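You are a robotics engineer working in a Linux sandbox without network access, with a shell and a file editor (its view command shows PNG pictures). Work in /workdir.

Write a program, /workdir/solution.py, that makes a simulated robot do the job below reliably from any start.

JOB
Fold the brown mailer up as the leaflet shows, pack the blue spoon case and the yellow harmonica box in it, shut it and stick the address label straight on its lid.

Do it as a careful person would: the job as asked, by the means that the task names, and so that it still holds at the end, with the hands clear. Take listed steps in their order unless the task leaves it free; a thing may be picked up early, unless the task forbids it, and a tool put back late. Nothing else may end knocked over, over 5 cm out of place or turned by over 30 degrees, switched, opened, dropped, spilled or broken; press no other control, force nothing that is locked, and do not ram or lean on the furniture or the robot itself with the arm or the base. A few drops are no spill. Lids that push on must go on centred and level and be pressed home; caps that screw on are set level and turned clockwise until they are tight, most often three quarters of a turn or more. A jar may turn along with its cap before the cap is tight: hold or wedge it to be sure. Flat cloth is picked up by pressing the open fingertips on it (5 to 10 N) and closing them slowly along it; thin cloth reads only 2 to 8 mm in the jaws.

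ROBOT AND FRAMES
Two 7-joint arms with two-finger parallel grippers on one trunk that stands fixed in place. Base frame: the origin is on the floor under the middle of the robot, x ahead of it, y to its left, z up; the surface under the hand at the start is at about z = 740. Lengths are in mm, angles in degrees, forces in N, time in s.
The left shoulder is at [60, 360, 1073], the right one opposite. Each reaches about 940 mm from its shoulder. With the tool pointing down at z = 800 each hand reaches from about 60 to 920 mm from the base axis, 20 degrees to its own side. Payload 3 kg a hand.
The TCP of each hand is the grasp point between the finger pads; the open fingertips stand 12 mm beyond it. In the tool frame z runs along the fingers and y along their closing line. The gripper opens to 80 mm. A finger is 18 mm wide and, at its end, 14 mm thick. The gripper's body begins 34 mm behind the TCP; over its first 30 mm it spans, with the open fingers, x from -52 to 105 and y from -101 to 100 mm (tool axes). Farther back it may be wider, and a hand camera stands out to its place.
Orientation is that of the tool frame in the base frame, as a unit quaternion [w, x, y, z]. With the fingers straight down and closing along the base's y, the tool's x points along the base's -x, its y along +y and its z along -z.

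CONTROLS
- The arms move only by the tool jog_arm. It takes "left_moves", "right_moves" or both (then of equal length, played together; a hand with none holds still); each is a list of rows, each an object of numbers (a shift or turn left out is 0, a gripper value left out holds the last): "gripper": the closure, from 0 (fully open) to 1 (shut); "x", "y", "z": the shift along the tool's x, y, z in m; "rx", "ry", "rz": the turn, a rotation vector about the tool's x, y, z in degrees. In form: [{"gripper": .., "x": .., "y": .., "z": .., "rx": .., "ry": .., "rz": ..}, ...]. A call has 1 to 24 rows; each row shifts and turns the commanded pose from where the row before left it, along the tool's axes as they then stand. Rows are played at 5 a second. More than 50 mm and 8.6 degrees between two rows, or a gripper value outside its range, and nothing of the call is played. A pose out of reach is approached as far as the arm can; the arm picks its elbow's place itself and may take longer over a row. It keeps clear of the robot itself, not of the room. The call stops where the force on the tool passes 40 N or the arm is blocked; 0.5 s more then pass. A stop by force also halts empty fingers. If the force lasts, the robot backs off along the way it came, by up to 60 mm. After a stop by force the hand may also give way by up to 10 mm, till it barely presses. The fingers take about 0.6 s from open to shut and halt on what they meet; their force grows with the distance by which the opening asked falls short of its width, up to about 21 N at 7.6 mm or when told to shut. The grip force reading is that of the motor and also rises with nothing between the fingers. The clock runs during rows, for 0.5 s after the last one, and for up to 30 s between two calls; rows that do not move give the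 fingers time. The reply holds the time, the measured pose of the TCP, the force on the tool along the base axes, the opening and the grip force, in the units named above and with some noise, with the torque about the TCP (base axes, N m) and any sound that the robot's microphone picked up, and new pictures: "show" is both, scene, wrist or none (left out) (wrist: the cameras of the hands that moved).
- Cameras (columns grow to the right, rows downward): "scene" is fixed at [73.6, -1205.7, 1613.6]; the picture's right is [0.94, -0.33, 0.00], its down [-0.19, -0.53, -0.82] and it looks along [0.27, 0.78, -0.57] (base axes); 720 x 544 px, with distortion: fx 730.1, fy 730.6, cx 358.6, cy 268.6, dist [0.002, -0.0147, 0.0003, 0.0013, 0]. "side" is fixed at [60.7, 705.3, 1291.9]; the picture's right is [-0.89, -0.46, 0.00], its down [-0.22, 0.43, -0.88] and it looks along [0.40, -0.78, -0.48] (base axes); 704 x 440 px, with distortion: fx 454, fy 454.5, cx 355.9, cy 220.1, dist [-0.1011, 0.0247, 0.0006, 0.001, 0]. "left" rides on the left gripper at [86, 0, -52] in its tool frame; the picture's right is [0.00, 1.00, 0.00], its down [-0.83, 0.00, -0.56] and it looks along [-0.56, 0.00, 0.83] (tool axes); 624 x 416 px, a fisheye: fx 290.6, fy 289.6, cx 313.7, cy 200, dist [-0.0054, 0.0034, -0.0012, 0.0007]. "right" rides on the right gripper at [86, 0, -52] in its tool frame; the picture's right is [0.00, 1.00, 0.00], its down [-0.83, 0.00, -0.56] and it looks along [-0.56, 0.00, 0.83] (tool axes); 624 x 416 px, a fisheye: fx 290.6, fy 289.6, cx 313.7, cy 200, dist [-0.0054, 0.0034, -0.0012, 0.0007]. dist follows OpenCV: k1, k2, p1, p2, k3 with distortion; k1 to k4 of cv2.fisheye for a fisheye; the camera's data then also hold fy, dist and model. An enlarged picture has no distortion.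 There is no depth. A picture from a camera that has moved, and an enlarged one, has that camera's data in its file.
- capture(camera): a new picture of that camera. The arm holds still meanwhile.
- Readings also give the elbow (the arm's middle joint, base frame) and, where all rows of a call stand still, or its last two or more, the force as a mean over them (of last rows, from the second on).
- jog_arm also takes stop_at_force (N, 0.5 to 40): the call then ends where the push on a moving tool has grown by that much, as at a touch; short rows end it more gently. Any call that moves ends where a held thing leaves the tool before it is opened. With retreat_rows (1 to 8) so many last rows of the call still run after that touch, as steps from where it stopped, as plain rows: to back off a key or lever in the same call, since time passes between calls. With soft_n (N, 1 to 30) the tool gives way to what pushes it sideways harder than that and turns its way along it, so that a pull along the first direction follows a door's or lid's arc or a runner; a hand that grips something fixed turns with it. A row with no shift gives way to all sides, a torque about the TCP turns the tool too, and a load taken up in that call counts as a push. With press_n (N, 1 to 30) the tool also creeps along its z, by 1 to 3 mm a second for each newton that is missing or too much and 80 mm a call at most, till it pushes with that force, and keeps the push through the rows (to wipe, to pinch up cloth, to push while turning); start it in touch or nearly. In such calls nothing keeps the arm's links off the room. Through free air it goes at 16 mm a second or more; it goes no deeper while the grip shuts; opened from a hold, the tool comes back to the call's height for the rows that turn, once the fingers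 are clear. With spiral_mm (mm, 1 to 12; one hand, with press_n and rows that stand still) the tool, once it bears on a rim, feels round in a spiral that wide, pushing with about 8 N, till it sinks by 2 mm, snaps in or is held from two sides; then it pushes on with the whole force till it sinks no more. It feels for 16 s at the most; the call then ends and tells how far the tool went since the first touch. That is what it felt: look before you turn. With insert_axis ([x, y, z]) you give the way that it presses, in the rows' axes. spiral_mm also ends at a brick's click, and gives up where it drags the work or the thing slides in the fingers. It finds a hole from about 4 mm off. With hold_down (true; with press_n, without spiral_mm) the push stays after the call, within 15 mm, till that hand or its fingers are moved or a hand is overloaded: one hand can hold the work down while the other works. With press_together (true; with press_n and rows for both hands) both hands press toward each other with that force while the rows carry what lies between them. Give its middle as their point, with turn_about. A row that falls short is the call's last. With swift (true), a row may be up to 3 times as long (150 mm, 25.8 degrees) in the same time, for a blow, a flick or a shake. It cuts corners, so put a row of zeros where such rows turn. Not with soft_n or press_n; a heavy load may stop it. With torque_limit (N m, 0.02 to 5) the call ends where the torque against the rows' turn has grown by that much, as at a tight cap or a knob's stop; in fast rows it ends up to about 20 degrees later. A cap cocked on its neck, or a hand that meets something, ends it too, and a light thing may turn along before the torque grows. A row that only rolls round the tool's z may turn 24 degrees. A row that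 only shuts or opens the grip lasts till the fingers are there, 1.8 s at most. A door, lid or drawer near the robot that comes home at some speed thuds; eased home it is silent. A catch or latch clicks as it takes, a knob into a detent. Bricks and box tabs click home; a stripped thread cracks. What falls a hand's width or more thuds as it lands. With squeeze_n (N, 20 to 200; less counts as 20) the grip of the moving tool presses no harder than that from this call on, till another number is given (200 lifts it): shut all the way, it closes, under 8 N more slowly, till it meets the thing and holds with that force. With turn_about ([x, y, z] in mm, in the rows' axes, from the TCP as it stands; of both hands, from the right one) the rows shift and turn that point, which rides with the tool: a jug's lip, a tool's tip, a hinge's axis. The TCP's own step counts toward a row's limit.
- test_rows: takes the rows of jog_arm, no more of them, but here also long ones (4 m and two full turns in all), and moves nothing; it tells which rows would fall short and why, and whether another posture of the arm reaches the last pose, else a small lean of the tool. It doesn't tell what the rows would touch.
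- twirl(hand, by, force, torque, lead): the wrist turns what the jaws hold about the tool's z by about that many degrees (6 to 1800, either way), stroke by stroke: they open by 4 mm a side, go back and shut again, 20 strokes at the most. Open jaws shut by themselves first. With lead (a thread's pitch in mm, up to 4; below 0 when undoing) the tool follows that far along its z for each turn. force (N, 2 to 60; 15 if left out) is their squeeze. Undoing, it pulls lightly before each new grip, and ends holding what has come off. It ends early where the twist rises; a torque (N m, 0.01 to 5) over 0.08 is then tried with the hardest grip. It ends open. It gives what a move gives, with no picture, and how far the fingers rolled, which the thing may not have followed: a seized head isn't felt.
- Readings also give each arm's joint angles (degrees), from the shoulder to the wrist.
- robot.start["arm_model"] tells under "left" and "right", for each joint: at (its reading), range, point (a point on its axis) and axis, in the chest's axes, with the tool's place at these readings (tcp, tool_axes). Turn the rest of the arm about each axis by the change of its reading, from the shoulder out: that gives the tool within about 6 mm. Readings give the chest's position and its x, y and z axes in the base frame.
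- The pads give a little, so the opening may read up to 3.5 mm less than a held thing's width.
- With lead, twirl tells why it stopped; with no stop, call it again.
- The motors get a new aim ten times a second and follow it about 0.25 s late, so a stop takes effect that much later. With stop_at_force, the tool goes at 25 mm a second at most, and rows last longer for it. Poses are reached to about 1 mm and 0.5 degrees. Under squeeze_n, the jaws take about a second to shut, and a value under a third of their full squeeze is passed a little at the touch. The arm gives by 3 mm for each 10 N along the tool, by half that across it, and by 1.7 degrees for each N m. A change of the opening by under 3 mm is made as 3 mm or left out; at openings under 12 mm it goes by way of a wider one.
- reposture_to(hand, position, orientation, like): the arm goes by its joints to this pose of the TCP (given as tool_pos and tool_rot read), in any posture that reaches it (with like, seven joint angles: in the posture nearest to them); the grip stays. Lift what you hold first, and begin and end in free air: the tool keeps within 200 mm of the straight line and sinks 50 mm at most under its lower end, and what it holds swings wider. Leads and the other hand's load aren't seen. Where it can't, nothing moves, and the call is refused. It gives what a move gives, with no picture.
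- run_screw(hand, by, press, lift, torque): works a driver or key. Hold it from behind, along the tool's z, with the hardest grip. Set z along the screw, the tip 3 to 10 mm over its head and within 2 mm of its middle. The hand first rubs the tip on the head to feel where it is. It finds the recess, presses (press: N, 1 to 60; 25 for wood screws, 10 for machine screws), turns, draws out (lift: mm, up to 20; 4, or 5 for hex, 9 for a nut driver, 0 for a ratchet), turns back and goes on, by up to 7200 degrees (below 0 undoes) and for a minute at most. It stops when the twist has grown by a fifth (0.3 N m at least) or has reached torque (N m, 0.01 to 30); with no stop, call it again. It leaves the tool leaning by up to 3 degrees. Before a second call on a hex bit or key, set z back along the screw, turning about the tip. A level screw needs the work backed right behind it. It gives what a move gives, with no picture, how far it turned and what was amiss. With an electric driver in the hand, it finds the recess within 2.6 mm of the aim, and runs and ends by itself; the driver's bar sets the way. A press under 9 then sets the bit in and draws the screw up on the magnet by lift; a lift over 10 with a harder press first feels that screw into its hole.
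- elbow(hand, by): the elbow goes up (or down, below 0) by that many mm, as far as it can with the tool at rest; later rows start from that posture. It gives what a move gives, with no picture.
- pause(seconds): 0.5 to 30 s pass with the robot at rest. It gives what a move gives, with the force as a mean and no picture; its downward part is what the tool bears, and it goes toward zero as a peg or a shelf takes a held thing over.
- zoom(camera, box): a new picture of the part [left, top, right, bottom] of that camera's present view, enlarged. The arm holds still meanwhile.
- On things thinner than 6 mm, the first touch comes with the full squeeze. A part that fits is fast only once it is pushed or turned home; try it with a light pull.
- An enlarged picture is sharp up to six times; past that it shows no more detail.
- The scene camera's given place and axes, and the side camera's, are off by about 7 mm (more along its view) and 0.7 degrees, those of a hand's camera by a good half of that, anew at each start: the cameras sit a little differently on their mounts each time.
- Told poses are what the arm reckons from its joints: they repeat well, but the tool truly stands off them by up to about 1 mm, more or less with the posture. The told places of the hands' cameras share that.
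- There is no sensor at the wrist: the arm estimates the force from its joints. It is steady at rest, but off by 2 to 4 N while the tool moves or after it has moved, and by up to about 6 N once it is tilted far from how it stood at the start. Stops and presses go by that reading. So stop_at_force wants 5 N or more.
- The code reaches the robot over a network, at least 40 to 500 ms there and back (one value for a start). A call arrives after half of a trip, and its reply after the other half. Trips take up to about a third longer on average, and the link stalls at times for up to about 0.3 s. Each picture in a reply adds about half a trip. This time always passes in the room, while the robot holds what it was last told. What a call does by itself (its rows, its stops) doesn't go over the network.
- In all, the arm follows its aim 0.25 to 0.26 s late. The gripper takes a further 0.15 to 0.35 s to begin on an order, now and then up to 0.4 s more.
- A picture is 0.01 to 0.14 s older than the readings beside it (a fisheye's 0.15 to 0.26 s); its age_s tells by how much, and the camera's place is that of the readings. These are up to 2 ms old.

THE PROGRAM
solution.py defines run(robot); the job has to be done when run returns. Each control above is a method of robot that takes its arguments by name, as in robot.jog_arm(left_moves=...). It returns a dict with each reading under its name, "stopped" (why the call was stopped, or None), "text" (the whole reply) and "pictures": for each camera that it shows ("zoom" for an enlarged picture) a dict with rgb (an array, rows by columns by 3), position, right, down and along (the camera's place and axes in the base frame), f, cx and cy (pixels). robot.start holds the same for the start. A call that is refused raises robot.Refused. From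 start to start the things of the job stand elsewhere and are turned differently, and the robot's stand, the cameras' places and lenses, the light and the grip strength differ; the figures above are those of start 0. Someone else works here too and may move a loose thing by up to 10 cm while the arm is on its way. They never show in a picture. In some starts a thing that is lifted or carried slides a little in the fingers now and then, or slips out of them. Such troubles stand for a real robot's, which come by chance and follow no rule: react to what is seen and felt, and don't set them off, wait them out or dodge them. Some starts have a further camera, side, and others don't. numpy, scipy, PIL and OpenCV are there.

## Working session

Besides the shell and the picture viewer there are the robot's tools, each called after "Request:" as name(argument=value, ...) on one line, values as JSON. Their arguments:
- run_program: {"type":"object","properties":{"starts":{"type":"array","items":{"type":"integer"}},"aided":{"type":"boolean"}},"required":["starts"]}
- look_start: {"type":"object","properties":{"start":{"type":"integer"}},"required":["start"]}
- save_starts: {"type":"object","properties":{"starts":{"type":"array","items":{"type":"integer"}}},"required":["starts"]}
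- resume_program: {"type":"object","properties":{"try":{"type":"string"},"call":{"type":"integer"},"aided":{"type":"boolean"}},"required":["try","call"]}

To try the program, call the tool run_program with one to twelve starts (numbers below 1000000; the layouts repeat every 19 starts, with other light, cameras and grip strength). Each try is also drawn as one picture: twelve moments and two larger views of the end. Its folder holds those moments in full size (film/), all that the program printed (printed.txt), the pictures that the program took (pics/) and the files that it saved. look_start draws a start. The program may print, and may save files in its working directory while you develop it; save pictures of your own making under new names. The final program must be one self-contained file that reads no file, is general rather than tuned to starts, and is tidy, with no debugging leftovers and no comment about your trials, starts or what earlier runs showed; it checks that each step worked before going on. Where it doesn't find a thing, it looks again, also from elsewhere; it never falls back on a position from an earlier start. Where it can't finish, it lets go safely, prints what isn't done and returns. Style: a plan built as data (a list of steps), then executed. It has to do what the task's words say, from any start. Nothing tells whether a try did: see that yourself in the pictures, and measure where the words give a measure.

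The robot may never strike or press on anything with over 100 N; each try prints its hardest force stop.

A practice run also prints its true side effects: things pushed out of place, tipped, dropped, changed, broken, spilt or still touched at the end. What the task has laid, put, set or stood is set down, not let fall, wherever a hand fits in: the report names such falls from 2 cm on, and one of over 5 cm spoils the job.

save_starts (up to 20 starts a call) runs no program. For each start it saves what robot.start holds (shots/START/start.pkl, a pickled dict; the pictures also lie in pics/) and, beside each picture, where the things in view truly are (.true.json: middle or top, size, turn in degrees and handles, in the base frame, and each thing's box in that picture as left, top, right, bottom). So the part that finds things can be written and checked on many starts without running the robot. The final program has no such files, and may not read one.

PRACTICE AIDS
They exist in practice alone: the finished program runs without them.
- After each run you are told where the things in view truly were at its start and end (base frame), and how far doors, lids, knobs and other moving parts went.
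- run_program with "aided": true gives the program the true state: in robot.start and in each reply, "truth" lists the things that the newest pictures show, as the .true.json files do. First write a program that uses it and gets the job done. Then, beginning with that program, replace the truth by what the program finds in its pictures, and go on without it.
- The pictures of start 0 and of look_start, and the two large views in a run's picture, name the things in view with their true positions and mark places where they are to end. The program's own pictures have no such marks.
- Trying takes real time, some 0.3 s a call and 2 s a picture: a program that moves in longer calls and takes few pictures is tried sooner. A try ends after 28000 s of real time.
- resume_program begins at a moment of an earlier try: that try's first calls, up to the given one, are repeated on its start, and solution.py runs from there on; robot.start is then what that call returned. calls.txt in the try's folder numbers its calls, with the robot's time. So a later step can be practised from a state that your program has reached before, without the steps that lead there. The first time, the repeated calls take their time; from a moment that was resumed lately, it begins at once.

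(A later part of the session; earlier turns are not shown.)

```bash
cd /workdir; cat v2/a_head.py v2/b_arms.py
```

```text
"""Fold the mailer, pack the spoon case and the harmonica box, shut it and label it.

Lengths are in mm, angles in degrees. Places on the mailer are given in its own frame: u along
its length (to the right as seen from its front), v toward its lid, z above the table. Moves are
written for the right side; `side` -1 mirrors them for the left hand.
"""
import copy
import itertools
import math
import re
from collections import namedtuple

import cv2
import numpy as np
from scipy.optimize import least_squares
from scipy.spatial.transform import Rotation

LEFT, RIGHT = -1, 1
NAME = {LEFT: "left", RIGHT: "right"}
UP = np.array([0.0, 0.0, 1.0])
TABLE = 740.0       # height of the table top
TIP = 12.0          # the fingertips stand this far beyond the TCP
TCP = (0, 0, 0)
BOARD = 2.8         # thickness of the card
HINGE = 60.4        # height of the lid's crease on the folded box
RIM = 61.8          # height of its walls
TRAY = 5.0          # height of the tray's floor
FEEDER = 75.0       # height of the label on its feeder
SQUARE = -90.0      # the turn at which the mailer's front faces the robot
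POSTURE = [-3, 0, 30, 138, 0, 46, -65]      # joint angles with the elbow swung a little outward

Pose = namedtuple("Pose", "p R width")


class Trouble(Exception):
    """A step did not do what it should."""


def require(condition, complaint):
    if not condition:
        raise Trouble(complaint)


# ---------------------------------------------------------------- geometry

def sin(deg):
    return np.sin(np.radians(deg))


def cos(deg):
    return np.cos(np.radians(deg))


def turn(x=0.0, y=0.0, z=0.0):
    """Rotation matrix of a rotation vector."""
    return cv2.Rodrigues(np.radians([x, y, z]))[0]


def turn_of(R):
    return Rotation.from_matrix(R).as_rotvec(degrees=True)


def wrap(deg, period=360.0):
    return (deg + period / 2) % period - period / 2


def span(first, last, step):
    return np.linspace(first, last, max(1, math.ceil(abs(last - first) / step - 1e-9)) + 1)


def arc(centre, radius, angle, sign=1):
    return centre[0] + sign * radius * cos(angle), centre[1] + radius * sin(angle)


def attitude(camera, lean=(0.0, 0.0)):
    """Fingers down, the hand's camera toward the azimuth `camera`, the wrist leant along `lean`."""
    return turn(-lean[1], lean[0]) @ turn(z=camera) @ np.diag([1.0, -1.0, -1.0])


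class Frame:
    """A place and a turn on the table."""

    def __init__(self, x, y, yaw, z=0.0):
        self.origin = np.array([x, y, TABLE + z])
        self.R = turn(z=yaw)

    @property
    def yaw(self):
        return math.degrees(math.atan2(self.R[1, 0], self.R[0, 0]))

    def world(self, point):
        return self.origin + np.asarray(point, float) @ self.R.T

    def local(self, point):
        return (point - self.origin) @ self.R

    def at(self, u, v, z=0.0, yaw=0.0):
        other = copy.copy(self)
        other.origin, other.R = self.world((u, v, z)), self.R @ turn(z=yaw)
        return other

    def toward(self, other, part):
        return self.at(*self.local(other.origin) * part, wrap(other.yaw - self.yaw) * part)

    def near(self, other, mm, deg):
        return np.linalg.norm(self.origin - other.origin) <= mm and abs(wrap(self.yaw - other.yaw)) <= deg

    def tipped(self, about, u=0.0, v=0.0):
        """This frame turned round its point `about` by so many degrees about u and v."""
        other = copy.copy(self)
        other.R = self.R @ turn(u, v)
        other.origin = self.world(about) - other.R @ np.asarray(about, float)
        return other

    def tool(self, side, point, camera, lean=(0, 0), width=None, contact=(0, 0, TIP)):
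        """The tool pose that puts the tool's point `contact` at `point`."""
        R = attitude(camera, lean)
        p = np.asarray(point, float) - R @ contact
        if side == LEFT:
            p, R = p * [-1, 1, 1], np.diag([-1, 1, 1]) @ R @ np.diag([1, -1, 1])
        return Pose(self.world(p), self.R @ R, width)

    def carry(self, pose, other):
        """Where a pose goes when this frame goes to the other."""
        return Pose(other.world(self.local(pose.p)), other.R @ self.R.T @ pose.R, pose.width)


# ---------------------------------------------------------------- arms

class Arms:
    """Turns lists of tool poses into jog rows, and keeps the pose at which each hand aims."""

    def __init__(self, robot):
        self.robot = robot
        self.state = robot.start
        self.aim = {side: self.pose(side) for side in NAME}
        self.clicks = 0

    def pose(self, side):
        w, x, y, z = self.state[NAME[side] + "_tool_rot"]
        return Pose(np.array(self.state[NAME[side] + "_tool_pos"], float),
                    Rotation.from_quat([x, y, z, w]).as_matrix(), self.state[NAME[side] + "_width"])

    def force(self, side):
        return np.array(self.state[NAME[side] + "_contact_force"], float)

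    def call(self, control, **arguments):
        try:
            reply = getattr(self.robot, control)(**arguments)
        except self.robot.Refused as refusal:
            self.settle(NAME)
            raise Trouble(f"{control} was refused: {refusal}") from refusal
        if "left_tool_pos" in reply:
            self.state = reply
        self.clicks += len(re.findall(r"\bclick", "".join(re.findall(r"heard:.*", reply["text"]))))
        return reply

    def wait(self, seconds):
        self.call("pause", seconds=seconds)

    def joints(self, side):
        return np.array(self.state[NAME[side] + "_joint angles"], float)

    def raise_elbow(self, side):
        """The elbow wanders as the hand turns; this brings it back over the arm."""
        if not 0 < self.joints(side)[2] < 50:
            self.call("elbow", hand=NAME[side], by=200)

    def untwist(self, side, goal):
        """At a pose high in free air, take the posture that keeps the forearm clear of the other one."""
        if np.any(np.abs(self.joints(side) - POSTURE)[[2, 4]] > (8, 60)):
            x, y, z, w = Rotation.from_matrix(goal.R).as_quat()
            self.call("reposture_to", hand=NAME[side], position=goal.p.tolist(), orientation=[w, x, y, z],
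                      like=POSTURE)
            self.settle([side])

    def settle(self, sides):
        """After a stop the hands aim where they stand."""
        self.aim.update({side: self.pose(side)._replace(width=None) for side in sides})

    def go(self, side, *poses, **options):
        self.move({side: poses}, **options)

    def grip(self, side, width):
        self.go(side, self.aim[side]._replace(width=width))

    def shifted(self, side, shift, width=None):
        return Pose(self.aim[side].p + shift, self.aim[side].R, width)

    def move(self, paths, step=45.0, carrying=False):
        """Play the paths ({side: [Pose]}) together, at most `step` mm a row."""
        stops = self.stops(paths, step)
        done, count, halts = 0, len(next(iter(stops.values()))), 0
        while done < count:
            size = math.ceil((count - done) / math.ceil((count - done) / 24))
            reply = self.call("jog_arm", **{NAME[side] + "_moves": [self.row(side, stop) for stop in way[done:done + size]]
                                            for side, way in stops.items()})
            why = reply["stopped"]
            miss = max(np.linalg.norm(self.pose(side).p - self.aim[side].p) for side in paths)
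            if why or miss > 16 or "out of reach" in reply["text"]:
                self.settle(paths)
                halts += 1
                row = re.search(r"in row (\d+)", reply["text"])
                if why and row and "left the tool" in why and not carrying and halts < 5:
                    done += int(row.group(1)) - 1       # card slid off a pad that only pushed it
                    continue
                require(not why and miss <= 16, why or "an arm fell short of its pose")
            done += size

    def stops(self, paths, step):
        stops, last = {side: [] for side in paths}, dict(self.aim)
        for i in range(max(map(len, paths.values()))):
            goals = {side: path[min(i, len(path) - 1)] for side, path in paths.items()}
            turns = {side: turn_of(last[side].R.T @ goal.R) for side, goal in goals.items()}
            rows = max(max(np.linalg.norm(goal.p - last[side].p) / step, np.linalg.norm(turns[side]) / 8.0)
                       for side, goal in goals.items())
            rows = max(1, math.ceil(rows - 1e-6))
            for side, goal in goals.items():
                p, R, _ = last[side]
                stops[side] += [Pose(p + (goal.p - p) * k / rows, R @ turn(*turns[side] * k / rows), goal.width)
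                                for k in range(1, rows + 1)]
            last.update(goals)
        return stops

    def row(self, side, goal):
        at = self.aim[side]
        numbers = np.r_[at.R.T @ (goal.p - at.p) / 1000, turn_of(at.R.T @ goal.R)]
        row = dict(zip(("x", "y", "z", "rx", "ry", "rz"), map(float, numbers)))
        if goal.width is not None:
            row["gripper"] = float(np.clip(1 - goal.width / 80, 0, 1))
        self.aim[side] = goal
        return row

    @staticmethod
    def swing(side, start, goal):
        """A straight path on which the wrist rolls the way that its last joint allows."""
        def split(R):
            axis = np.cross(-UP, R[:, 2])
            size = np.linalg.norm(axis)
            tilt = axis / (size + 1e-12) * math.degrees(math.atan2(size, -R[2, 2]))
            x = turn(*-tilt) @ R[:, 0]
            roll = side * math.degrees(math.atan2(-x[1], -x[0]))
            return np.r_[tilt, 180 + side * (wrap(roll - 80) + 80)]

        a, b = split(start.R), split(goal.R)
        return [Pose(start.p + (goal.p - start.p) * part, turn(*mix[:3]) @ attitude(mix[3]), goal.width)
                for part in span(0, 1, 1 / 6)[1:] for mix in [a + (b - a) * part]]

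    def travel(self, goals, height, **options):
        """Up to the height over the table, across, and down to the goals ({side: Pose})."""
        def aloft(pose):
            return pose._replace(p=np.r_[pose.p[:2], max(pose.p[2], TABLE + height)])

        tops = {side: aloft(self.shifted(side, 0)) for side in goals}
        self.move({side: [tops[side], *self.swing(side, tops[side], aloft(goal)), goal]
                   for side, goal in goals.items()}, **options)
        for side in goals:
            self.raise_elbow(side)

    def rise(self, goals):
        """Go up to poses high in free air ({side: Pose}), and end there in a good posture."""
        try:
            self.travel(goals, 150)
        except Trouble:
            require(all(self.pose(side).p[2] > TABLE + 130 for side in goals), "a hand cannot rise")
        for side, goal in goals.items():
            self.untwist(side, goal)
        if any(abs(self.pose(side).width - goal.width) > 5 for side, goal in goals.items()):
            self.move({side: [goal] for side, goal in goals.items()})

    def press(self, poses, newtons):
        """Bring the tools down on what lies at the poses ({side: Pose}) till each bears so many newtons."""
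        def sunk(depths):
            return {side: [pose._replace(p=pose.p - UP * depths[side])] for side, pose in poses.items()}

        self.move(sunk(dict.fromkeys(poses, -4)), step=8)
        idle = {side: self.force(side)[2] for side in poses}
        depths = dict.fromkeys(poses, 1.0)
        for _ in range(3):
            self.move(sunk(depths), step=1)
            lack = {side: newtons - self.force(side)[2] + idle[side] for side in poses}
            if max(map(abs, lack.values())) < 1.5:
                break
            depths = {side: depths[side] + lack[side] / 3.3 for side in poses}
```

```bash
cd /workdir; cat v2/c_sight.py v2/d_job.py
```

```text
# ---------------------------------------------------------------- shapes

Panel = namedtuple("Panel", "outline parent point axis", defaults=(None, None, None))


class Shape:
    """Flat panels joined by creases. They stand out in `tint`."""

    def __init__(self, name, tint, panels, thickness=0.0):
        self.name, self.tint, self.thickness = name, tint, thickness
        self.panels = {key: panel._replace(outline=self.dotted(panel.outline)) for key, panel in panels.items()}
        self.owner = np.concatenate([[key] * len(panel.outline) for key, panel in self.panels.items()])

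    @staticmethod
    def dotted(corners):
        corners = np.array(corners, float)
        sides = zip(corners, np.roll(corners, -1, 0))
        return np.array([a + (b - a) * t for a, b in sides for t in span(0, 1, 5 / np.linalg.norm(b - a))[:-1]])

    def loops(self, frame, bends, eye):
        """Each panel's outline in the room, on the face that is turned toward the eye."""
        placed, loops = {None: (frame.R, frame.origin)}, []
        for key, panel in self.panels.items():
            R, shift = placed[panel.parent]
            if bends.get(key):
                bend = turn(*np.multiply(panel.axis, bends[key]))
                R, shift = R @ bend, shift + R @ (panel.point - bend @ panel.point)
            placed[key] = R, shift
            loop = panel.outline @ R.T + shift
            loops.append(loop + R[:, 2] * math.copysign(self.thickness / 2, (eye - loop[0]) @ R[:, 2]))
        return loops


def oblong(u0, u1, v0, v1):
    return [(u0, v0), (u1, v0), (u1, v1), (u0, v1)]


def mailer_panels():
    def across(outline, parent, v):
        return Panel([(a, b, BOARD / 2) for a, b in outline], parent, (0, v, BOARD / 2), (np.sign(v), 0, 0))

    def along(side, outline, parent, u):
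        return Panel([(side * a, b, BOARD / 2) for a, b in outline], parent, (side * u, 0, BOARD / 2), (0, -side, 0))

    notch = [(10 * cos(a), 10 * sin(a) - 123) for a in (180, 135, 90, 45, 0)]
    corner = [(88, 247.7), (88, 278), (85, 288.5), (77, 296.5), (66, 299.2)]
    ear = [(100, 66), (160, 66), (160, 104.3), (133, 120.5), (100, 121)]
    tab = [(169.1, 61), (226, 59), (226, 45), (229, 45), (229, 22), (226, 22)]
    wing = [(92, 240.2), (142, 222.2), (142, 182), (138, 169.5), (126.3, 150), (112, 133), (92, 126)]
    panels = {
        "base": across(oblong(-103.3, 103.3, -64, 64), None, 0),
        "front": across([(-100, -123), *notch, (100, -123), (100, -64), (-100, -64)], "base", -64),
        "back": across(oblong(-100, 100, 64, 123), "base", 64),
        "lid": across(oblong(-92, 92, 123, 247.7), "back", 123),
        "tuck": across(corner + [(-a, b) for a, b in corner[::-1]], "lid", 247.7)}
    for side, name in NAME.items():
        panels.update({
            name + " front ear": along(side, [(a, -b) for a, b in ear], "front", 100),
            name + " back ear": along(side, ear, "back", 100),
            name + " wall": along(side, oblong(103.3, 162.3, -66, 66), "base", 103.3),
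            name + " top": along(side, oblong(162.3, 169.1, -61, 61), name + " wall", 162.3),
            name + " inner": along(side, tab + [(a, -b) for a, b in tab[::-1]], name + " top", 169.1),
            name + " wing": along(side, wing, "lid", 92)})
    return panels


def block(name, tint, length, width, height=0.0):
    plan = oblong(-length / 2, length / 2, -width / 2, width / 2)
    faces = {"top": Panel([(u, v, height) for u, v in plan])}
    for k in range(4 if height else 0):
        a, b = plan[k - 1], plan[k]
        faces[f"side {k}"] = Panel([(*a, 0), (*b, 0), (*b, height), (*a, height)])
    shape = Shape(name, tint, faces)
    shape.width, shape.height = width, height
    return shape


def brown(red, green, blue):
    return np.clip(190 * (red - 0.85 * green) / (green + 40), 0, 60)


def navy(red, green, blue):
    return np.clip(blue - red, 0, 25)


def yellow(red, green, blue):
    return np.maximum(green - 0.7 * blue, 0)


def white(red, green, blue):
    return blue


MAILER = Shape("the mailer", brown, mailer_panels(), BOARD)
SPOON_CASE = block("the spoon case", navy, 120, 42, 22)
HARMONICA_BOX = block("the harmonica box", yellow, 110, 34, 24)
LABEL = block("the label", white, 66, 95)


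# ---------------------------------------------------------------- sight

Fit = namedtuple("Fit", "frame bends support")


class View:
    """One picture of a hand's fisheye; `trims` holds each camera's offset from its told place."""

    def __init__(self, picture, side, trims):
        self.lens, self.side, self.trims = picture, side, trims
        self.rgb = cv2.GaussianBlur(np.asarray(picture["rgb"], np.float32), (0, 0), 0.6)
        self.axes = np.column_stack([picture[key] for key in ("right", "down", "along")])
        self.eye = np.array(picture["position"], float)

    def pixels(self, points):
        trim = self.trims[self.side]
        x, y, z = np.moveaxis(((points - self.eye) @ self.axes - trim[:3]) @ turn(*trim[3:]), -1, 0)
        off = np.hypot(x, y) + 1e-9
        angle = np.minimum(np.arctan2(off, z), 1.6)
        scale = angle * np.polyval([*self.lens["dist"][::-1], 1], angle ** 2) / off
        return np.stack([self.lens["cx"] + self.lens["f"] * x * scale,
                         self.lens["cy"] + self.lens["fy"] * y * scale], -1)

    @staticmethod
    def sample(image, pixels):
        pixels = pixels.astype(np.float32)
        return cv2.remap(image, pixels[..., 0], pixels[..., 1], cv2.INTER_LINEAR, borderValue=(np.nan,) * 3)

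    def tinted(self, shape):
        """The picture in the shape's tint, with print and creases smoothed away."""
        return cv2.morphologyEx(shape.tint(*cv2.split(self.rgb)), cv2.MORPH_CLOSE, np.ones((7, 7), np.uint8))

    def surfaces(self, mailer):
        """1 where the picture shows card, -1 where it shows the table, whose colour is taken beside the mailer."""
        red, green, blue = np.moveaxis(cv2.GaussianBlur(self.rgb, (0, 0), 1.0) + 4, -1, 0)
        warmth, chill = np.log(red / green), np.log(blue / green)
        beside = cv2.dilate(mailer, np.ones((31, 31))) > cv2.dilate(mailer, np.ones((9, 9)))
        if not beside.any():
            return 0 * mailer
        warmth, chill = warmth - np.percentile(warmth[beside], 35), chill - np.median(chill[beside])
        burnt = red > 0.92 * np.percentile(red, 99.8)
        table = (warmth < 0.07) & (chill < 0.2) & ~burnt
        card = (burnt | (warmth > 0.17)) & (warmth < 0.6) & (chill < 0.1)
        return np.float32(card) - table

    def cover(self, loops):
        mask = np.zeros(self.rgb.shape[:2], np.uint8)
        for loop in loops:
            cv2.fillPoly(mask, [np.round(self.pixels(loop) * 8).astype(np.int32)], 1, shift=3)
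        return mask.astype(np.float32)

    def edges(self, shape, frame, bends, reach):
        """For the shape's silhouette: its points' numbers, their normals, and the edge seen near each."""
        loops = shape.loops(frame, bends, self.eye)
        rings = [self.pixels(loop) for loop in loops]
        spots = np.concatenate(rings)
        normals = np.concatenate([np.roll(ring, 1, 0) - np.roll(ring, -1, 0) for ring in rings])[:, ::-1] * (1, -1)
        normals /= np.linalg.norm(normals, axis=1, keepdims=True) + 1e-9
        line = lambda steps: spots[:, None] + normals[:, None] * np.reshape(steps, (1, -1, 1))
        covered = self.sample(self.cover(loops), line([-5, -2.5, 2.5, 5])) @ np.array([0.25, 0.25, -0.25, -0.25])
        normals *= np.sign(np.nan_to_num(covered))[:, None]
        steps = np.arange(-reach - 2, reach + 2.1, 0.5)
        profile = self.sample(self.tinted(shape), line(steps))
        drop = np.nan_to_num(profile[:, :-6] - profile[:, 6:])
        peak = np.clip(drop.argmax(1), 1, drop.shape[1] - 2)
        before, top, after = (drop[np.arange(len(drop)), peak + k] for k in (-1, 0, 1))
        found = steps[peak + 3] + 0.25 * (after - before) / np.maximum(2 * top - before - after, 1e-3)
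        found[(top < 7) | (top < np.maximum(before, after))] = np.nan
        chosen = np.flatnonzero(np.abs(covered) > 0.45)
        return chosen, normals[chosen], (spots + normals * found[:, None])[chosen]


def fit(views, shape, frame, bends=None, loose=None, trim=False, reaches=(12, 8, 5, 3, 3)):
    """Lay the shape's silhouette on the pictures by its place, its turn and what is named in `loose`
    (bends, or "z" for its height, each with its spread); with `trim`, also by the cameras' offsets."""
    bends, loose = bends or {}, loose or {}
    spread = np.array([30, 30, 10, 1, *loose.values(), *([3, 3, 3, 0.4, 0.4, 0.4] * 2 if trim else [])], float)

    def posed(x):
        change = dict(zip(loose, x[4:]))
        if trim:
            views[0].trims.update({LEFT: x[-12:-6], RIGHT: x[-6:]})
        return (frame.at(x[0], x[1], change.get("z", 0), x[2]),
                {key: bends.get(key, 0) + change.get(key, 0) for key in shape.panels})

    def misses(x):
        place = posed(x)
        return np.concatenate([((seen - view.pixels(np.concatenate(shape.loops(*place, view.eye))[chosen]))
                                * normals).sum(1) - x[3] for view, (chosen, normals, seen) in zip(views, edges)])

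    x = np.zeros(len(spread))
    for reach in reaches:
        edges = [view.edges(shape, *posed(x), reach) for view in views]
        soft = reach / 4
        x = least_squares(lambda x: np.r_[soft * np.arctan(np.nan_to_num(misses(x)) / soft), x / spread],
                          x, x_scale=spread, max_nfev=8).x
    hits = np.abs(np.nan_to_num(misses(x), nan=9)) < 1.5
    owners = np.concatenate([shape.owner[chosen] for chosen, _, _ in edges])
    support = {key: hits[owners == key].mean() for key in shape.panels if (owners == key).sum() >= 5}
    return Fit(*posed(x), {**support, "all": hits.sum() / max(len(hits), 30)})


def nearby(view, shape, frame, bends):
    """The place within 12 cm of the frame at which the shape's silhouette stands out most."""
    chosen, normals, _ = view.edges(shape, frame, bends, 2)
    points = frame.local(np.concatenate(shape.loops(frame, bends, view.eye))[chosen])
    image, astride = view.tinted(shape), normals[:, None] * [[-5], [5]]

    def contrast(place):
        return np.nansum(view.sample(image, view.pixels(place.world(points))[:, None] + astride) @ np.float32([1, -1]))

    shifts = span(-120, 120, 6)
    return max((frame.at(u, v, 0, yaw) for u, v, yaw in itertools.product(shifts, shifts, span(-18, 18, 6))),
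               key=contrast)


CELL = 4.0
GRID = np.stack(np.meshgrid(np.arange(140, 1000, CELL), np.arange(-760, 640, CELL)), -1)
REACH = (GRID[..., 0] > 250) & (GRID[..., 0] < 720)


def plan_view(view, image, z):
    """The image as it falls on the level plane z above the table, over GRID."""
    return view.sample(image, view.pixels(np.dstack([GRID, np.full(GRID.shape[:2], TABLE + z)])))


def stencil(outlines, radius):
    """The outlines (x, y about the middle) drawn in cells."""
    half = math.ceil(radius / CELL)
    mask = np.zeros((2 * half + 1,) * 2, np.uint8)
    for outline in outlines:
        cv2.fillPoly(mask, [np.round((outline[:, :2] / CELL + half) * 8).astype(np.int32)], 1, shift=3)
    return mask


def candidates(views, shape, z, period, allowed=True):
    """For each view, the place on the plane z where the shape's outline stands out most; best first."""
    flat = shape.loops(Frame(0, 0, 0), {}, UP * 2000)
    radius = np.linalg.norm(np.concatenate(flat)[:, :2], axis=1).max() + 5 * CELL
    top = np.concatenate(flat)[:, 2].max() - TABLE
    kernels = {}
    for yaw in np.arange(0, period, 6.0):
        inside = stencil([loop @ turn(z=yaw).T for loop in flat], radius)
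        rim = inside - cv2.erode(inside, np.ones((9, 9), np.uint8))
        ring = cv2.dilate(inside, np.ones((7, 7), np.uint8)) - inside
        kernels[yaw] = np.float32(rim / rim.sum() - ring / ring.sum())
    found = []
    for view in views:
        image = plan_view(view, view.tinted(shape), z + top)
        seen = np.isfinite(image)
        image[~seen] = np.nanmedian(image)
        scores = {yaw: cv2.filter2D(image, -1, kernel) * (seen & allowed) for yaw, kernel in kernels.items()}
        yaw = max(scores, key=lambda yaw: scores[yaw].max())
        found.append((scores[yaw].max(), Frame(*GRID.reshape(-1, 2)[scores[yaw].argmax()], yaw, z), view))
    return [(frame, view) for _, frame, view in sorted(found, key=lambda entry: -entry[0])]


# ---------------------------------------------------------------- what the robot knows

def watching(frame, side, height=230):
    """From here the hand's camera overlooks the frame."""
    x, y, _ = frame.world((0, 20, 0))
    return Frame(max(x, 440), y, SQUARE).tool(side, (140, 0, height), 0, width=80)


class Job(Arms):
    """The arms, with what has been seen and what each hand holds."""

    def __init__(self, robot):
        super().__init__(robot)
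        self.trims = {side: np.zeros(6) for side in NAME}
        self.holds = dict.fromkeys(NAME)
        self.box = None         # the mailer's frame
        self.bends = {}         # its creases
        self.clear = None       # bare table, over GRID
        self.seen = {}          # where the other things were last seen
        self.views = []

    def photograph(self, *sides):
        self.wait(0.5)
        self.views = [View(self.call("capture", camera=NAME[side])["pictures"][NAME[side]], side, self.trims)
                      for side in sides]
        return self.views

    def look(self, *sides, loose=None):
        """Find the mailer anew with these hands, and measure the bends named in `loose`: each is given
        with its spread, or with several angles at which it may stand."""
        sides = sides or [side for side in NAME if not self.holds[side]]
        loose = loose or {}
        spreads = {key: 8 if np.ndim(value) else value for key, value in loose.items()}
        doubts = {key: value for key, value in loose.items() if np.ndim(value)}
        guesses = [{**self.bends, **dict(zip(doubts, angles))} for angles in zip(*doubts.values())]
        for height in (230, 330):
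            self.rise({side: watching(self.box, side, height) for side in sides})
            views = self.photograph(*sides)
            fits = [fit(views, MAILER, self.box, bends, spreads) for bends in guesses or [self.bends]]
            found = max(fits, key=lambda f: f.support["all"])
            if found.support["all"] < 0.5:
                start = nearby(views[0], MAILER, self.box, found.bends)
                fits += [fit(views, MAILER, start, bends, spreads) for bends in guesses or [self.bends]]
                found = max(fits, key=lambda f: f.support["all"])
            #@ self.fitted(found)
            if found.support["all"] > 0.3:
                self.box, self.bends = found.frame, found.bends
                return
        raise Trouble("the mailer is not to be seen as it should lie")

    def outline(self, view, bends=()):
        return view.cover(MAILER.loops(self.box, {**self.bends, **dict(bends)}, view.eye))

    def shows(self, bends, instead):
        """Whether the last pictures show the mailer with these bends rather than with the others."""
        votes = area = 0
        for view in self.views:
            a, b = self.outline(view, bends), self.outline(view, instead)
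            votes += ((a - b) * view.surfaces(np.maximum(a, b))).sum()
            area += np.abs(a - b).sum()
        #@ print(f'      shows {list(bends)[0]} {votes / (area + 1):.2f} of {area:.0f}')
        return votes > -0.1 * area

    def site(self, patches, x, y):
        """The square place nearest to x, y where the patches (u0, u1, v0, v1) fall on bare table."""
        kernel = stencil([np.array(oblong(*patch)) @ turn(z=SQUARE)[:2, :2].T for patch in patches], 400)
        blocked = cv2.filter2D(np.float32(~self.clear), -1, np.float32(kernel))
        cost = 1.5 * blocked + np.linalg.norm(GRID - (x, y), axis=-1)
        #@ print('      site', GRID.reshape(-1, 2)[cost.argmin()], 'blocked', round(blocked.flat[cost.argmin()]))
        return Frame(*GRID.reshape(-1, 2)[cost.argmin()], SQUARE)

    def route(self, goal):
        """Frames on a way to the goal along which the mailer sweeps as little as may be but bare table."""
        points = self.box.local(np.concatenate(MAILER.loops(self.box, self.bends, 2000 * UP)))
        low = points[points[:, 2] < 40]
        blocked = cv2.dilate(np.uint8(~self.clear), np.ones((5, 5), np.uint8))

        def way(via):
            return [a.toward(b, part) for a, b in ((self.box, via), (via, goal)) for part in span(0, 1, 0.2)[1:]]

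        def cost(via):
            cells = (np.concatenate([frame.world(low) for frame in way(via)])[:, :2] - GRID[0, 0]) / CELL
            swept = np.ravel_multi_index(np.round(cells).astype(int).T[::-1], blocked.shape, mode="clip")
            legs = np.linalg.norm([via.origin - self.box.origin, via.origin - goal.origin], axis=1)
            return blocked.flat[np.unique(swept)].sum() + 0.4 * np.hypot(legs, 10).sum()

        shifts = span(-75, 75, 25)
        via = min((self.box.toward(goal, part).at(u, v) for part in (0.5, 0.2, 0.8) for u in shifts for v in shifts),
                  key=cost)
        #@ print('      via', self.box.origin[:2], round(self.box.yaw), via.origin[:2], goal.origin[:2], 'cost %.0f instead of %.0f' % (cost(via), cost(self.box.toward(goal, .5))))
        return way(via)


def detect(views, shape, z, period, allowed=True):
    """The frame of a thing that lies flat on the plane z, or None."""
    for start, view in candidates(views, shape, z, period, allowed):
        found = fit([view], shape, start, reaches=(8, 5, 3, 3))
        #@ print(f'      {shape.name} at', found.frame.origin, 'support %.2f' % found.support['all'])
        if found.support["all"] > 0.5:
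            return found.frame
    return None


def find(job, shape, side, z, above):
    """Look at a thing from the pose `above` it till it is seen twice in the same place.
    Where it is missing, look over the table from high up."""
    lookouts = [Frame(x, -side * y, SQUARE).tool(side, (0, 0, 340), camera, width=80)
                for x, y, camera in ((480, 330, -90), (520, 120, -90), (520, 200, 180), (480, 480, -90), (500, -60, 0))]
    for _ in range(10):
        place = job.seen[shape.name]
        require(place or lookouts, f"{shape.name} was not found")
        job.travel({side: above(place) if place else lookouts.pop(0)}, z + 130)
        found = job.seen[shape.name] = detect(job.photograph(side), shape, z, 180, REACH)
        #@ job.spotted(shape, found)
        if found and place and np.linalg.norm(found.origin - place.origin) < 25:
            return found
    raise Trouble(f"{shape.name} does not lie still")


def survey(job):
    """Find the blank, trim the hand cameras on it, and map the bare table and the other things."""
    views = []
    for x, y in ((480, -40), (420, -140), (560, 40)):
        over = Frame(x, y, SQUARE)
        job.travel({side: over.tool(side, (200, 0, 370), -90, (0, 15), 80) for side in NAME}, 250)
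        views += job.photograph(*NAME)
        job.box = detect(job.views, MAILER, 0, 360)
        if job.box:
            break
    require(job.box, "the flat mailer was not found")
    x, y, _ = job.box.world((0, 40, 0))
    over = Frame(np.clip(x, 440, 560), np.clip(y, -140, 40), SQUARE)
    for camera, height in ((65, 250), (0, 290)):
        job.travel({side: over.tool(side, (170, 0, height), camera, width=80) for side in NAME}, 250)
        views += job.photograph(*NAME)
    found = fit(views, MAILER, job.box, trim=True)
    #@ job.fitted(found); print('      trims', job.trims[LEFT], job.trims[RIGHT])
    require(found.support["all"] > 0.7, "the views of the blank disagree")
    job.box, job.bends = found.frame, found.bends

    bare = sum(np.float32(plan_view(view, view.surfaces(job.outline(view)), 0) < -0.5) for view in views) > 0
    blank = np.zeros(bare.shape, np.uint8)
    for loop in MAILER.loops(job.box, {}, UP * 2000):
        cv2.fillPoly(blank, [np.round((loop[:, :2] - GRID[0, 0]) / CELL).astype(np.int32)], 1)
    clear = cv2.morphologyEx(blank | bare, cv2.MORPH_CLOSE, np.ones((5, 5), np.uint8))
    job.clear = cv2.morphologyEx(clear, cv2.MORPH_OPEN, np.ones((7, 7), np.uint8)) > 0
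    for shape, z in ((SPOON_CASE, TRAY), (HARMONICA_BOX, TRAY), (LABEL, FEEDER)):
        job.seen[shape.name] = detect(views, shape, z, 180, ~job.clear & REACH)
        #@ job.spotted(shape, job.seen[shape.name])
    #@ job.save_map()
```

```bash
cd /workdir; cat v2/e_fold.py
```

```text
# ---------------------------------------------------------------- folding

FLAT_ROOM = [(-240, 240, -75, 75), (-170, 170, -130, 250), (-100, 100, 0, 310), (-30, 30, -150, 0)]
BACK_ROOM = [(-240, 240, -75, 75), (-170, 170, 0, 250), (-100, 100, 0, 310), (60, 240, 200, 340)]
SIDE_ROOM = [(-240, 240, -75, 75), (-200, 200, 0, 175)]
BOX_ROOM = [(-200, 200, -80, 200), (-120, 120, 0, 240)]


def drag(job, way):
    """Slide the blank along the frames, under a fingertip of each hand."""
    box = job.box
    middle = box.at(0, 50, 0, SQUARE - box.yaw - wrap(way[-1].yaw - box.yaw) / 2)
    poses = {side: middle.tool(side, (122, 0, BOARD), 0, (14, 0), 0, (9, 0, TIP)) for side in NAME}
    job.travel({side: pose._replace(p=pose.p + 15 * UP) for side, pose in poses.items()}, 120)
    job.press(poses, 5)
    beyond = box.toward(way[-1], 1.06)
    job.move({side: [box.carry(job.aim[side], place) for place in [*way, beyond]] for side in NAME}, step=8)
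    job.move({side: [job.shifted(side, 6 * UP)] for side in NAME}, step=1.5)
    job.box = way[-1]


def lay_square(job):
    site = job.site(FLAT_ROOM, 425, -40)
    for _ in range(6):
        job.look()
        if job.box.near(site, 12, 3):
            return
        drag(job, [place for place in job.route(site) if abs(wrap(place.yaw - job.box.yaw)) < 52])
    require(job.box.near(site, 30, 8), "the blank does not follow the fingertips")


def edge_push(box, v, z, lean=0):
    return box.tool(LEFT, (0, v, z), -90, (0, -lean), 0, (-9, 0, TIP))


def prise_front(job):
    """From touching the table, skim up to the flat front wall and lift its edge till the crease gives.
    The blank slides a little; gives the v at which the crease ends up."""
    def push(v, z):
        return edge_push(job.box, v, z)

    def tips():
        return job.box.local(job.pose(LEFT).p) + (0, 9, -TIP)

    table = z = tips()[2]
    job.go(LEFT, push(-131, z), step=0.7)
    while tips()[2] < table + 0.25 and z < table + 2:
        z += 0.3
        job.go(LEFT, push(-131, z))
    idle = job.force(LEFT)
    for v in span(-128.5, -111, 2.5):
        job.go(LEFT, push(v, z), step=0.8)
        if (job.force(LEFT) - idle) @ job.box.R[:, 1] < -8.5:
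            break
    #@ job.log('load', 0)
    crease = min(tips()[1] + 59, -59)
    job.go(LEFT, *(push(*arc((crease, z), crease - v, a, -1)) for a in (1.5, 3, 6, 10, 15, 20, 25, 30, 35, 40, 44)))
    #@ job.log('lift')
    _, v, height = tips()
    crease = np.clip(v + math.sqrt(max(59 ** 2 - (height - z) ** 2, 0)), -64, -48)
    job.go(LEFT, *(push(*arc((crease, z), radius, a, -1)) for radius, a in ((58, 38), (60, 32), (62, 26), (66, 20))),
           push(crease - 68, 18))
    return crease


def raise_front(job):
    """The right hand holds the floor down; the left one lifts the wall's edge by friction and folds it over."""
    box, crease = job.box, -64
    if job.bends["front"] > 75:
        return

    def hold(up):
        return box.tool(RIGHT, (0, 30, BOARD + up), -90, (0, 42), 60, (-9, 0, TIP))

    def fold(a):
        return edge_push(box, *arc((crease - 4, BOARD), 44, a, -1), np.interp(a, [70, 130], [20, 30]))

    job.travel({RIGHT: hold(20), LEFT: edge_push(box, -131, 20)}, 120)
    job.move({RIGHT: [hold(4)], LEFT: [edge_push(box, -131, 4)]}, step=10)
    job.move({RIGHT: [hold(-4.5)], LEFT: [edge_push(box, -131, -3)]}, step=0.9)
    if job.bends["front"] < 9:
        crease = prise_front(job)
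    job.go(LEFT, edge_push(box, crease - 68, 9, 20), edge_push(box, crease - 56, 9, 20), *map(fold, span(12, 164, 6)))
    job.wait(3)
    #@ job.log('over')
    job.go(LEFT, *map(fold, span(156, 70, 8)))
    job.go(RIGHT, hold(8), step=3)
    job.move({LEFT: [box.tool(LEFT, (60, -100, 120), -90, (5, -15))], RIGHT: [box.tool(RIGHT, (70, 40, 100), -90, (5, 25))]})
    job.bends.update({"front": 88, "left front ear": -30, "right front ear": -30})
    job.look(loose={"front": 8, "left front ear": 15, "right front ear": 15})
    require(job.shows({"front": 88}, {"front": 45}), "the front wall does not stand")


def front_grip(box, side, width=0, up=0):
    return box.tool(side, (76, -64, 47 + up), 0, (10, 0), width, TCP)


def take_front(job, side):
    if job.holds[side] == "front":
        return
    job.travel({side: front_grip(job.box, side, 40, 40)}, 120)
    job.go(side, front_grip(job.box, side, 40), step=15)
    job.grip(side, 0)
    job.wait(0.5)
    job.holds[side] = "front"
    #@ job.log('pinch', 0)
    require(1.5 < job.pose(side).width < 6, "the front wall is not in the jaws")


def release(job, side):
    """Let go of the mailer, and stand by at the side."""
    what, job.holds[side] = job.holds[side], None
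    if what == "tuck":
        job.go(side, *(tuck_grip(job.box, side, a, 92) for a in span(LID_HELD, LID_AT_REST, 4)))
        job.bends.update({"lid": LID_AT_REST - 90, "tuck": 64})
    if what == "rim":
        job.go(side, job.shifted(side, 8 * UP), step=3)
    elif what:
        job.grip(side, 40)
    if what:
        job.go(side, job.shifted(side, -45 * job.aim[side].R[:, 2]))
        standby = job.box.tool(side, (200, 120 if what == "tuck" else -30, 170 if what == "tuck" else 130), 0, (10, 0))
        job.go(side, *job.swing(side, job.aim[side], standby))


def carry(job, side, goal, loose=None):
    """Slide the mailer by its front wall, and keep hold of it."""
    take_front(job, side)
    if not job.box.near(goal, 10, 2):
        held, box = job.aim[side], job.box
        way = [place.at(0, 0, 1.5) for place in job.route(goal)] + [goal]
        job.go(side, *(box.carry(held, place) for place in way), step=20)
        job.box = goal
    job.raise_elbow(side)
    job.look(loose=loose)
    require(1.5 < job.pose(side).width < 6, "the front wall has slipped out of the jaws")


def crease_back(job):
    """The right hand holds the back wall on the table while the left one swings the floor up by its front wall."""
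    if job.bends["back"] > 18:
        return
    carry(job, LEFT, job.site(BACK_ROOM, 425, -40))
    box, held = job.box, job.aim[LEFT]
    hold = box.tool(RIGHT, (66, 92, BOARD), 90, (0, 18), 34, (9, 0, TIP))

    def lifted(a):
        return box.carry(held, box.tipped((0, 64, BOARD / 2), u=-a).tipped((0, -64, BOARD / 2), u=a / 6))

    job.travel({RIGHT: hold._replace(p=hold.p + 20 * UP)}, 140)
    job.press({RIGHT: hold}, 12)
    #@ job.log('held')
    job.go(LEFT, *map(lifted, span(0, 66, 4)))
    job.wait(3)
    #@ job.log('lifted')
    job.go(LEFT, *map(lifted, span(66, 40, 4)))
    job.go(RIGHT, job.shifted(RIGHT, 8 * UP), step=3)
    job.go(RIGHT, job.shifted(RIGHT, box.R @ (60, 0, 40)), job.shifted(RIGHT, box.R @ (200, 0, 100)))
    job.go(LEFT, *map(lifted, span(40, 0, 4)))
    job.bends.update({"front": 89, "back": 29})
    job.look(loose=HANGING_LID)
    require(job.shows({"back": 28}, {"back": 0}), "the back wall has not bent")


def raise_back(job):
    """The left hand holds the floor down; the right one sweeps the lid far over, and the back wall with it."""
    if job.bends["back"] > 48:
        return
    site = job.site(BACK_ROOM, 425, -40)
    if not job.box.near(site, 30, 8):
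        carry(job, LEFT, site, HANGING_LID)
    release(job, LEFT)
    box = job.box
    hold = box.tool(LEFT, (45, -12, BOARD), -90, (0, -22), 70, (9, 0, TIP))

    def behind(a, out=0):
        v, z = arc((64, BOARD / 2), 203, a)
        u, up = np.interp(a, [68, 90], [79, 65]), np.interp(a, [68, 90, 135], [-27, -5, 6])
        return box.tool(RIGHT, (u + out, v + 18 * sin(a), z + up), 0, (38, 0), 0)

    job.travel({LEFT: hold._replace(p=hold.p + box.R @ (0, 10, 25)), RIGHT: behind(20, 60)}, 170)
    job.press({LEFT: hold}, 15)
    job.go(RIGHT, behind(20), step=8)
    #@ job.log('under')
    job.go(RIGHT, *map(behind, span(20, 112, 3)))
    job.wait(8)
    #@ job.log('over')
    job.go(RIGHT, *map(behind, span(112, 50, 5)), behind(50, 90))
    job.go(LEFT, job.shifted(LEFT, 8 * UP), job.shifted(LEFT, box.R @ (0, 10, 25)), step=5)
    job.look(loose={**HANGING_LID, "back": (30, 45, 60)})
    require(job.bends["back"] > 45, "the back wall does not stand")


HANGING_LID = {"back": 8, "lid": 3}

# Fingertip paths round the ears: u, v, z, the camera's azimuth, and the lean along u and v.
BACK_EAR = [(190, 108, 70, -10, 25, 8), (190, 108, 22, -10, 25, 8), (148, 108, 22, -10, 25, 8),
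            (149, 83, 26, -10, 25, 8), (147, 66, 31, -20, 22, 5), (139, 52, 35, -30, 18, 3),
            (126, 41, 37, -40, 15, 0), (110, 35, 37, -48, 12, 0), (94, 35, 37, -58, 8, 0),
            (79, 41, 36, -70, 5, 0), (68, 54, 34, -80, 5, 0), (68, 58, 33, -80, 5, 0)]
FRONT_EAR = [(*point, 0, 10, 0) for point in [
    (137, -116, 80), (137, -116, 35), (148, -76, 35), (146, -53, 35), (136, -37, 35), (120, -26, 35),
    (106, -22, 35), (96, -20, 35), (84, -21, 35), (71, -27, 35), (68, -31, 35)]]


def fold_ears(job, side):
    """Bend both ears of one side far inward, so that they spring back to square."""
    release(job, side)
    carry(job, -side, job.site(SIDE_ROOM + [(side * 190, side * 325, 55, 125)], 520, 0), HANGING_LID)
    ears = [NAME[side] + " back ear", NAME[side] + " front ear"]
    for way in (BACK_EAR, FRONT_EAR):
        poses = [job.box.tool(side, (u, v, z), camera, lean, 0) for u, v, z, camera, *lean in way]
        job.travel({side: poses[0]}, 110)
        job.go(side, *poses[1:-4], step=12)
        job.go(side, *poses[-4:], step=8)
        job.wait(3)
        #@ job.log('ear')
        job.go(side, *poses[:-7:-1], poses[-6]._replace(p=poses[-6].p + job.box.R @ (side * 20, 0, 60)))
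    job.bends.update(dict.fromkeys(ears, 92))
    job.look(loose=HANGING_LID)
    for ear in ears:
        require(job.shows({ear: 92}, {ear: -20}), f"the {ear} is not turned in")


def take_ear(job, side):
    """Pinch a back ear and set the back wall upright by it."""
    def grip(width, wall=job.bends["back"], up=0):
        return job.box.tipped((0, 64, BOARD / 2), u=wall - 90).tool(side, (100, 28, 43 + up), -90, (0, -8), width, TCP)

    job.travel({side: grip(36)._replace(p=job.box.world((side * 100, 30, 110)))}, 110)
    job.go(side, grip(36, up=25), grip(36), step=12)
    job.grip(side, 0)
    job.holds[side] = "ear"
    job.go(side, *(grip(0, a) for a in span(job.bends["back"], 97, 4)))
    #@ job.log('righted')
    require(1.5 < job.pose(side).width < 6, "the back ear is not in the jaws")
    job.bends.update({"back": 92})


def fold_side(job, side):
    """The other hand rolls the mailer so that this one gets under the side; it raises the wall, folds
    the inner wall down between its fingers, and presses the tabs into their slots."""
    box, held = job.box, job.aim[-side]

    def holder(roll):
        return box.carry(held, box.tipped((-side * 103, 0, 0), v=-side * roll))

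    def finger(u, z, camera, lean, width=0):
        return box.tool(side, (u, -29, z), camera, (lean, 0), width, (0, width / 2, TIP))

    def jaws(*way):
        return [finger(u, z, -90, lean, width) for u, z, lean, width in way]

    def astride(z, width):
        return box.tool(side, (100, -29, z), -90, width=width)

    job.travel({side: finger(255, 110, 0, 25)}, 120)
    job.move({side: [finger(255, 100, 0, 25), finger(250, 90, 0, 25)], -side: [holder(12), holder(24)]}, step=12)
    #@ job.log('rolled')
    job.go(side, finger(212, 90, 0, 25), finger(205, 108, 0, 25), step=8)
    job.move({side: [finger(u, z, 0, 25) for u, z in ((197, 115), (186, 111), (177, 96), (162, 86))],
              -side: [holder(a) for a in (18, 12, 6, 0)]}, step=4)
    job.go(side, finger(147, 98, -30, 25), finger(120, 108, -60, 30),
           *jaws((87, 104, 35, 0), (83, 100, 36, 25), (80, 96, 36, 60)), step=5)
    #@ job.log('open')
    job.go(side, *jaws((73, 85, 35, 60), (62, 65, 32, 58)), step=4)
    job.go(side, *jaws((60, 52, 26, 55), (58, 38, 20, 53), (60, 25, 12, 48), (70, 19, 4, 36)), step=3)
    #@ job.log('240')
    job.go(side, *jaws((80, 17, 0, 26)), step=2)
    #@ job.log('250')
    job.clicks = 0
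    for _ in range(3):
        job.go(side, *jaws((87, 19.5, 0, 18)), step=1.5)
        job.go(side, *jaws((97.5, 24, 2, 4)), step=1.5)
        #@ job.log('shut')
        require(7 < job.pose(side).width < 16, f"the {NAME[side]} wall is not in the jaws")
        for z in (11, 7, 3, 0):
            job.go(side, *jaws((97.5, z, 0, 4)), step=1)
            #@ job.log(f'z{z}', 0)
            if job.clicks or job.force(side)[2] > 30:
                break
        job.go(side, astride(17, 16))
        if job.clicks:
            break
    require(job.clicks, f"the tabs of the {NAME[side]} side do not click home")
    job.bends.update({NAME[side] + part: 90 for part in (" wall", " top", " inner")}, back=90, front=90, lid=0)
    job.go(side, astride(9.5, 16), step=1.5)
    #@ job.log('seated')
    job.go(side, astride(20, 26))
    job.go(side, astride(90, 26))


def fold_first_side(job):
    if job.bends["right wall"] < 90:
        take_front(job, RIGHT)
        take_ear(job, LEFT)
        release(job, RIGHT)
        job.look(loose={"back": 3})
        fold_side(job, RIGHT)
        job.look()


def fold_second_side(job):
    if job.bends["left wall"] < 90:
        take_front(job, RIGHT)
        release(job, LEFT)
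        job.look()
        fold_side(job, LEFT)
```

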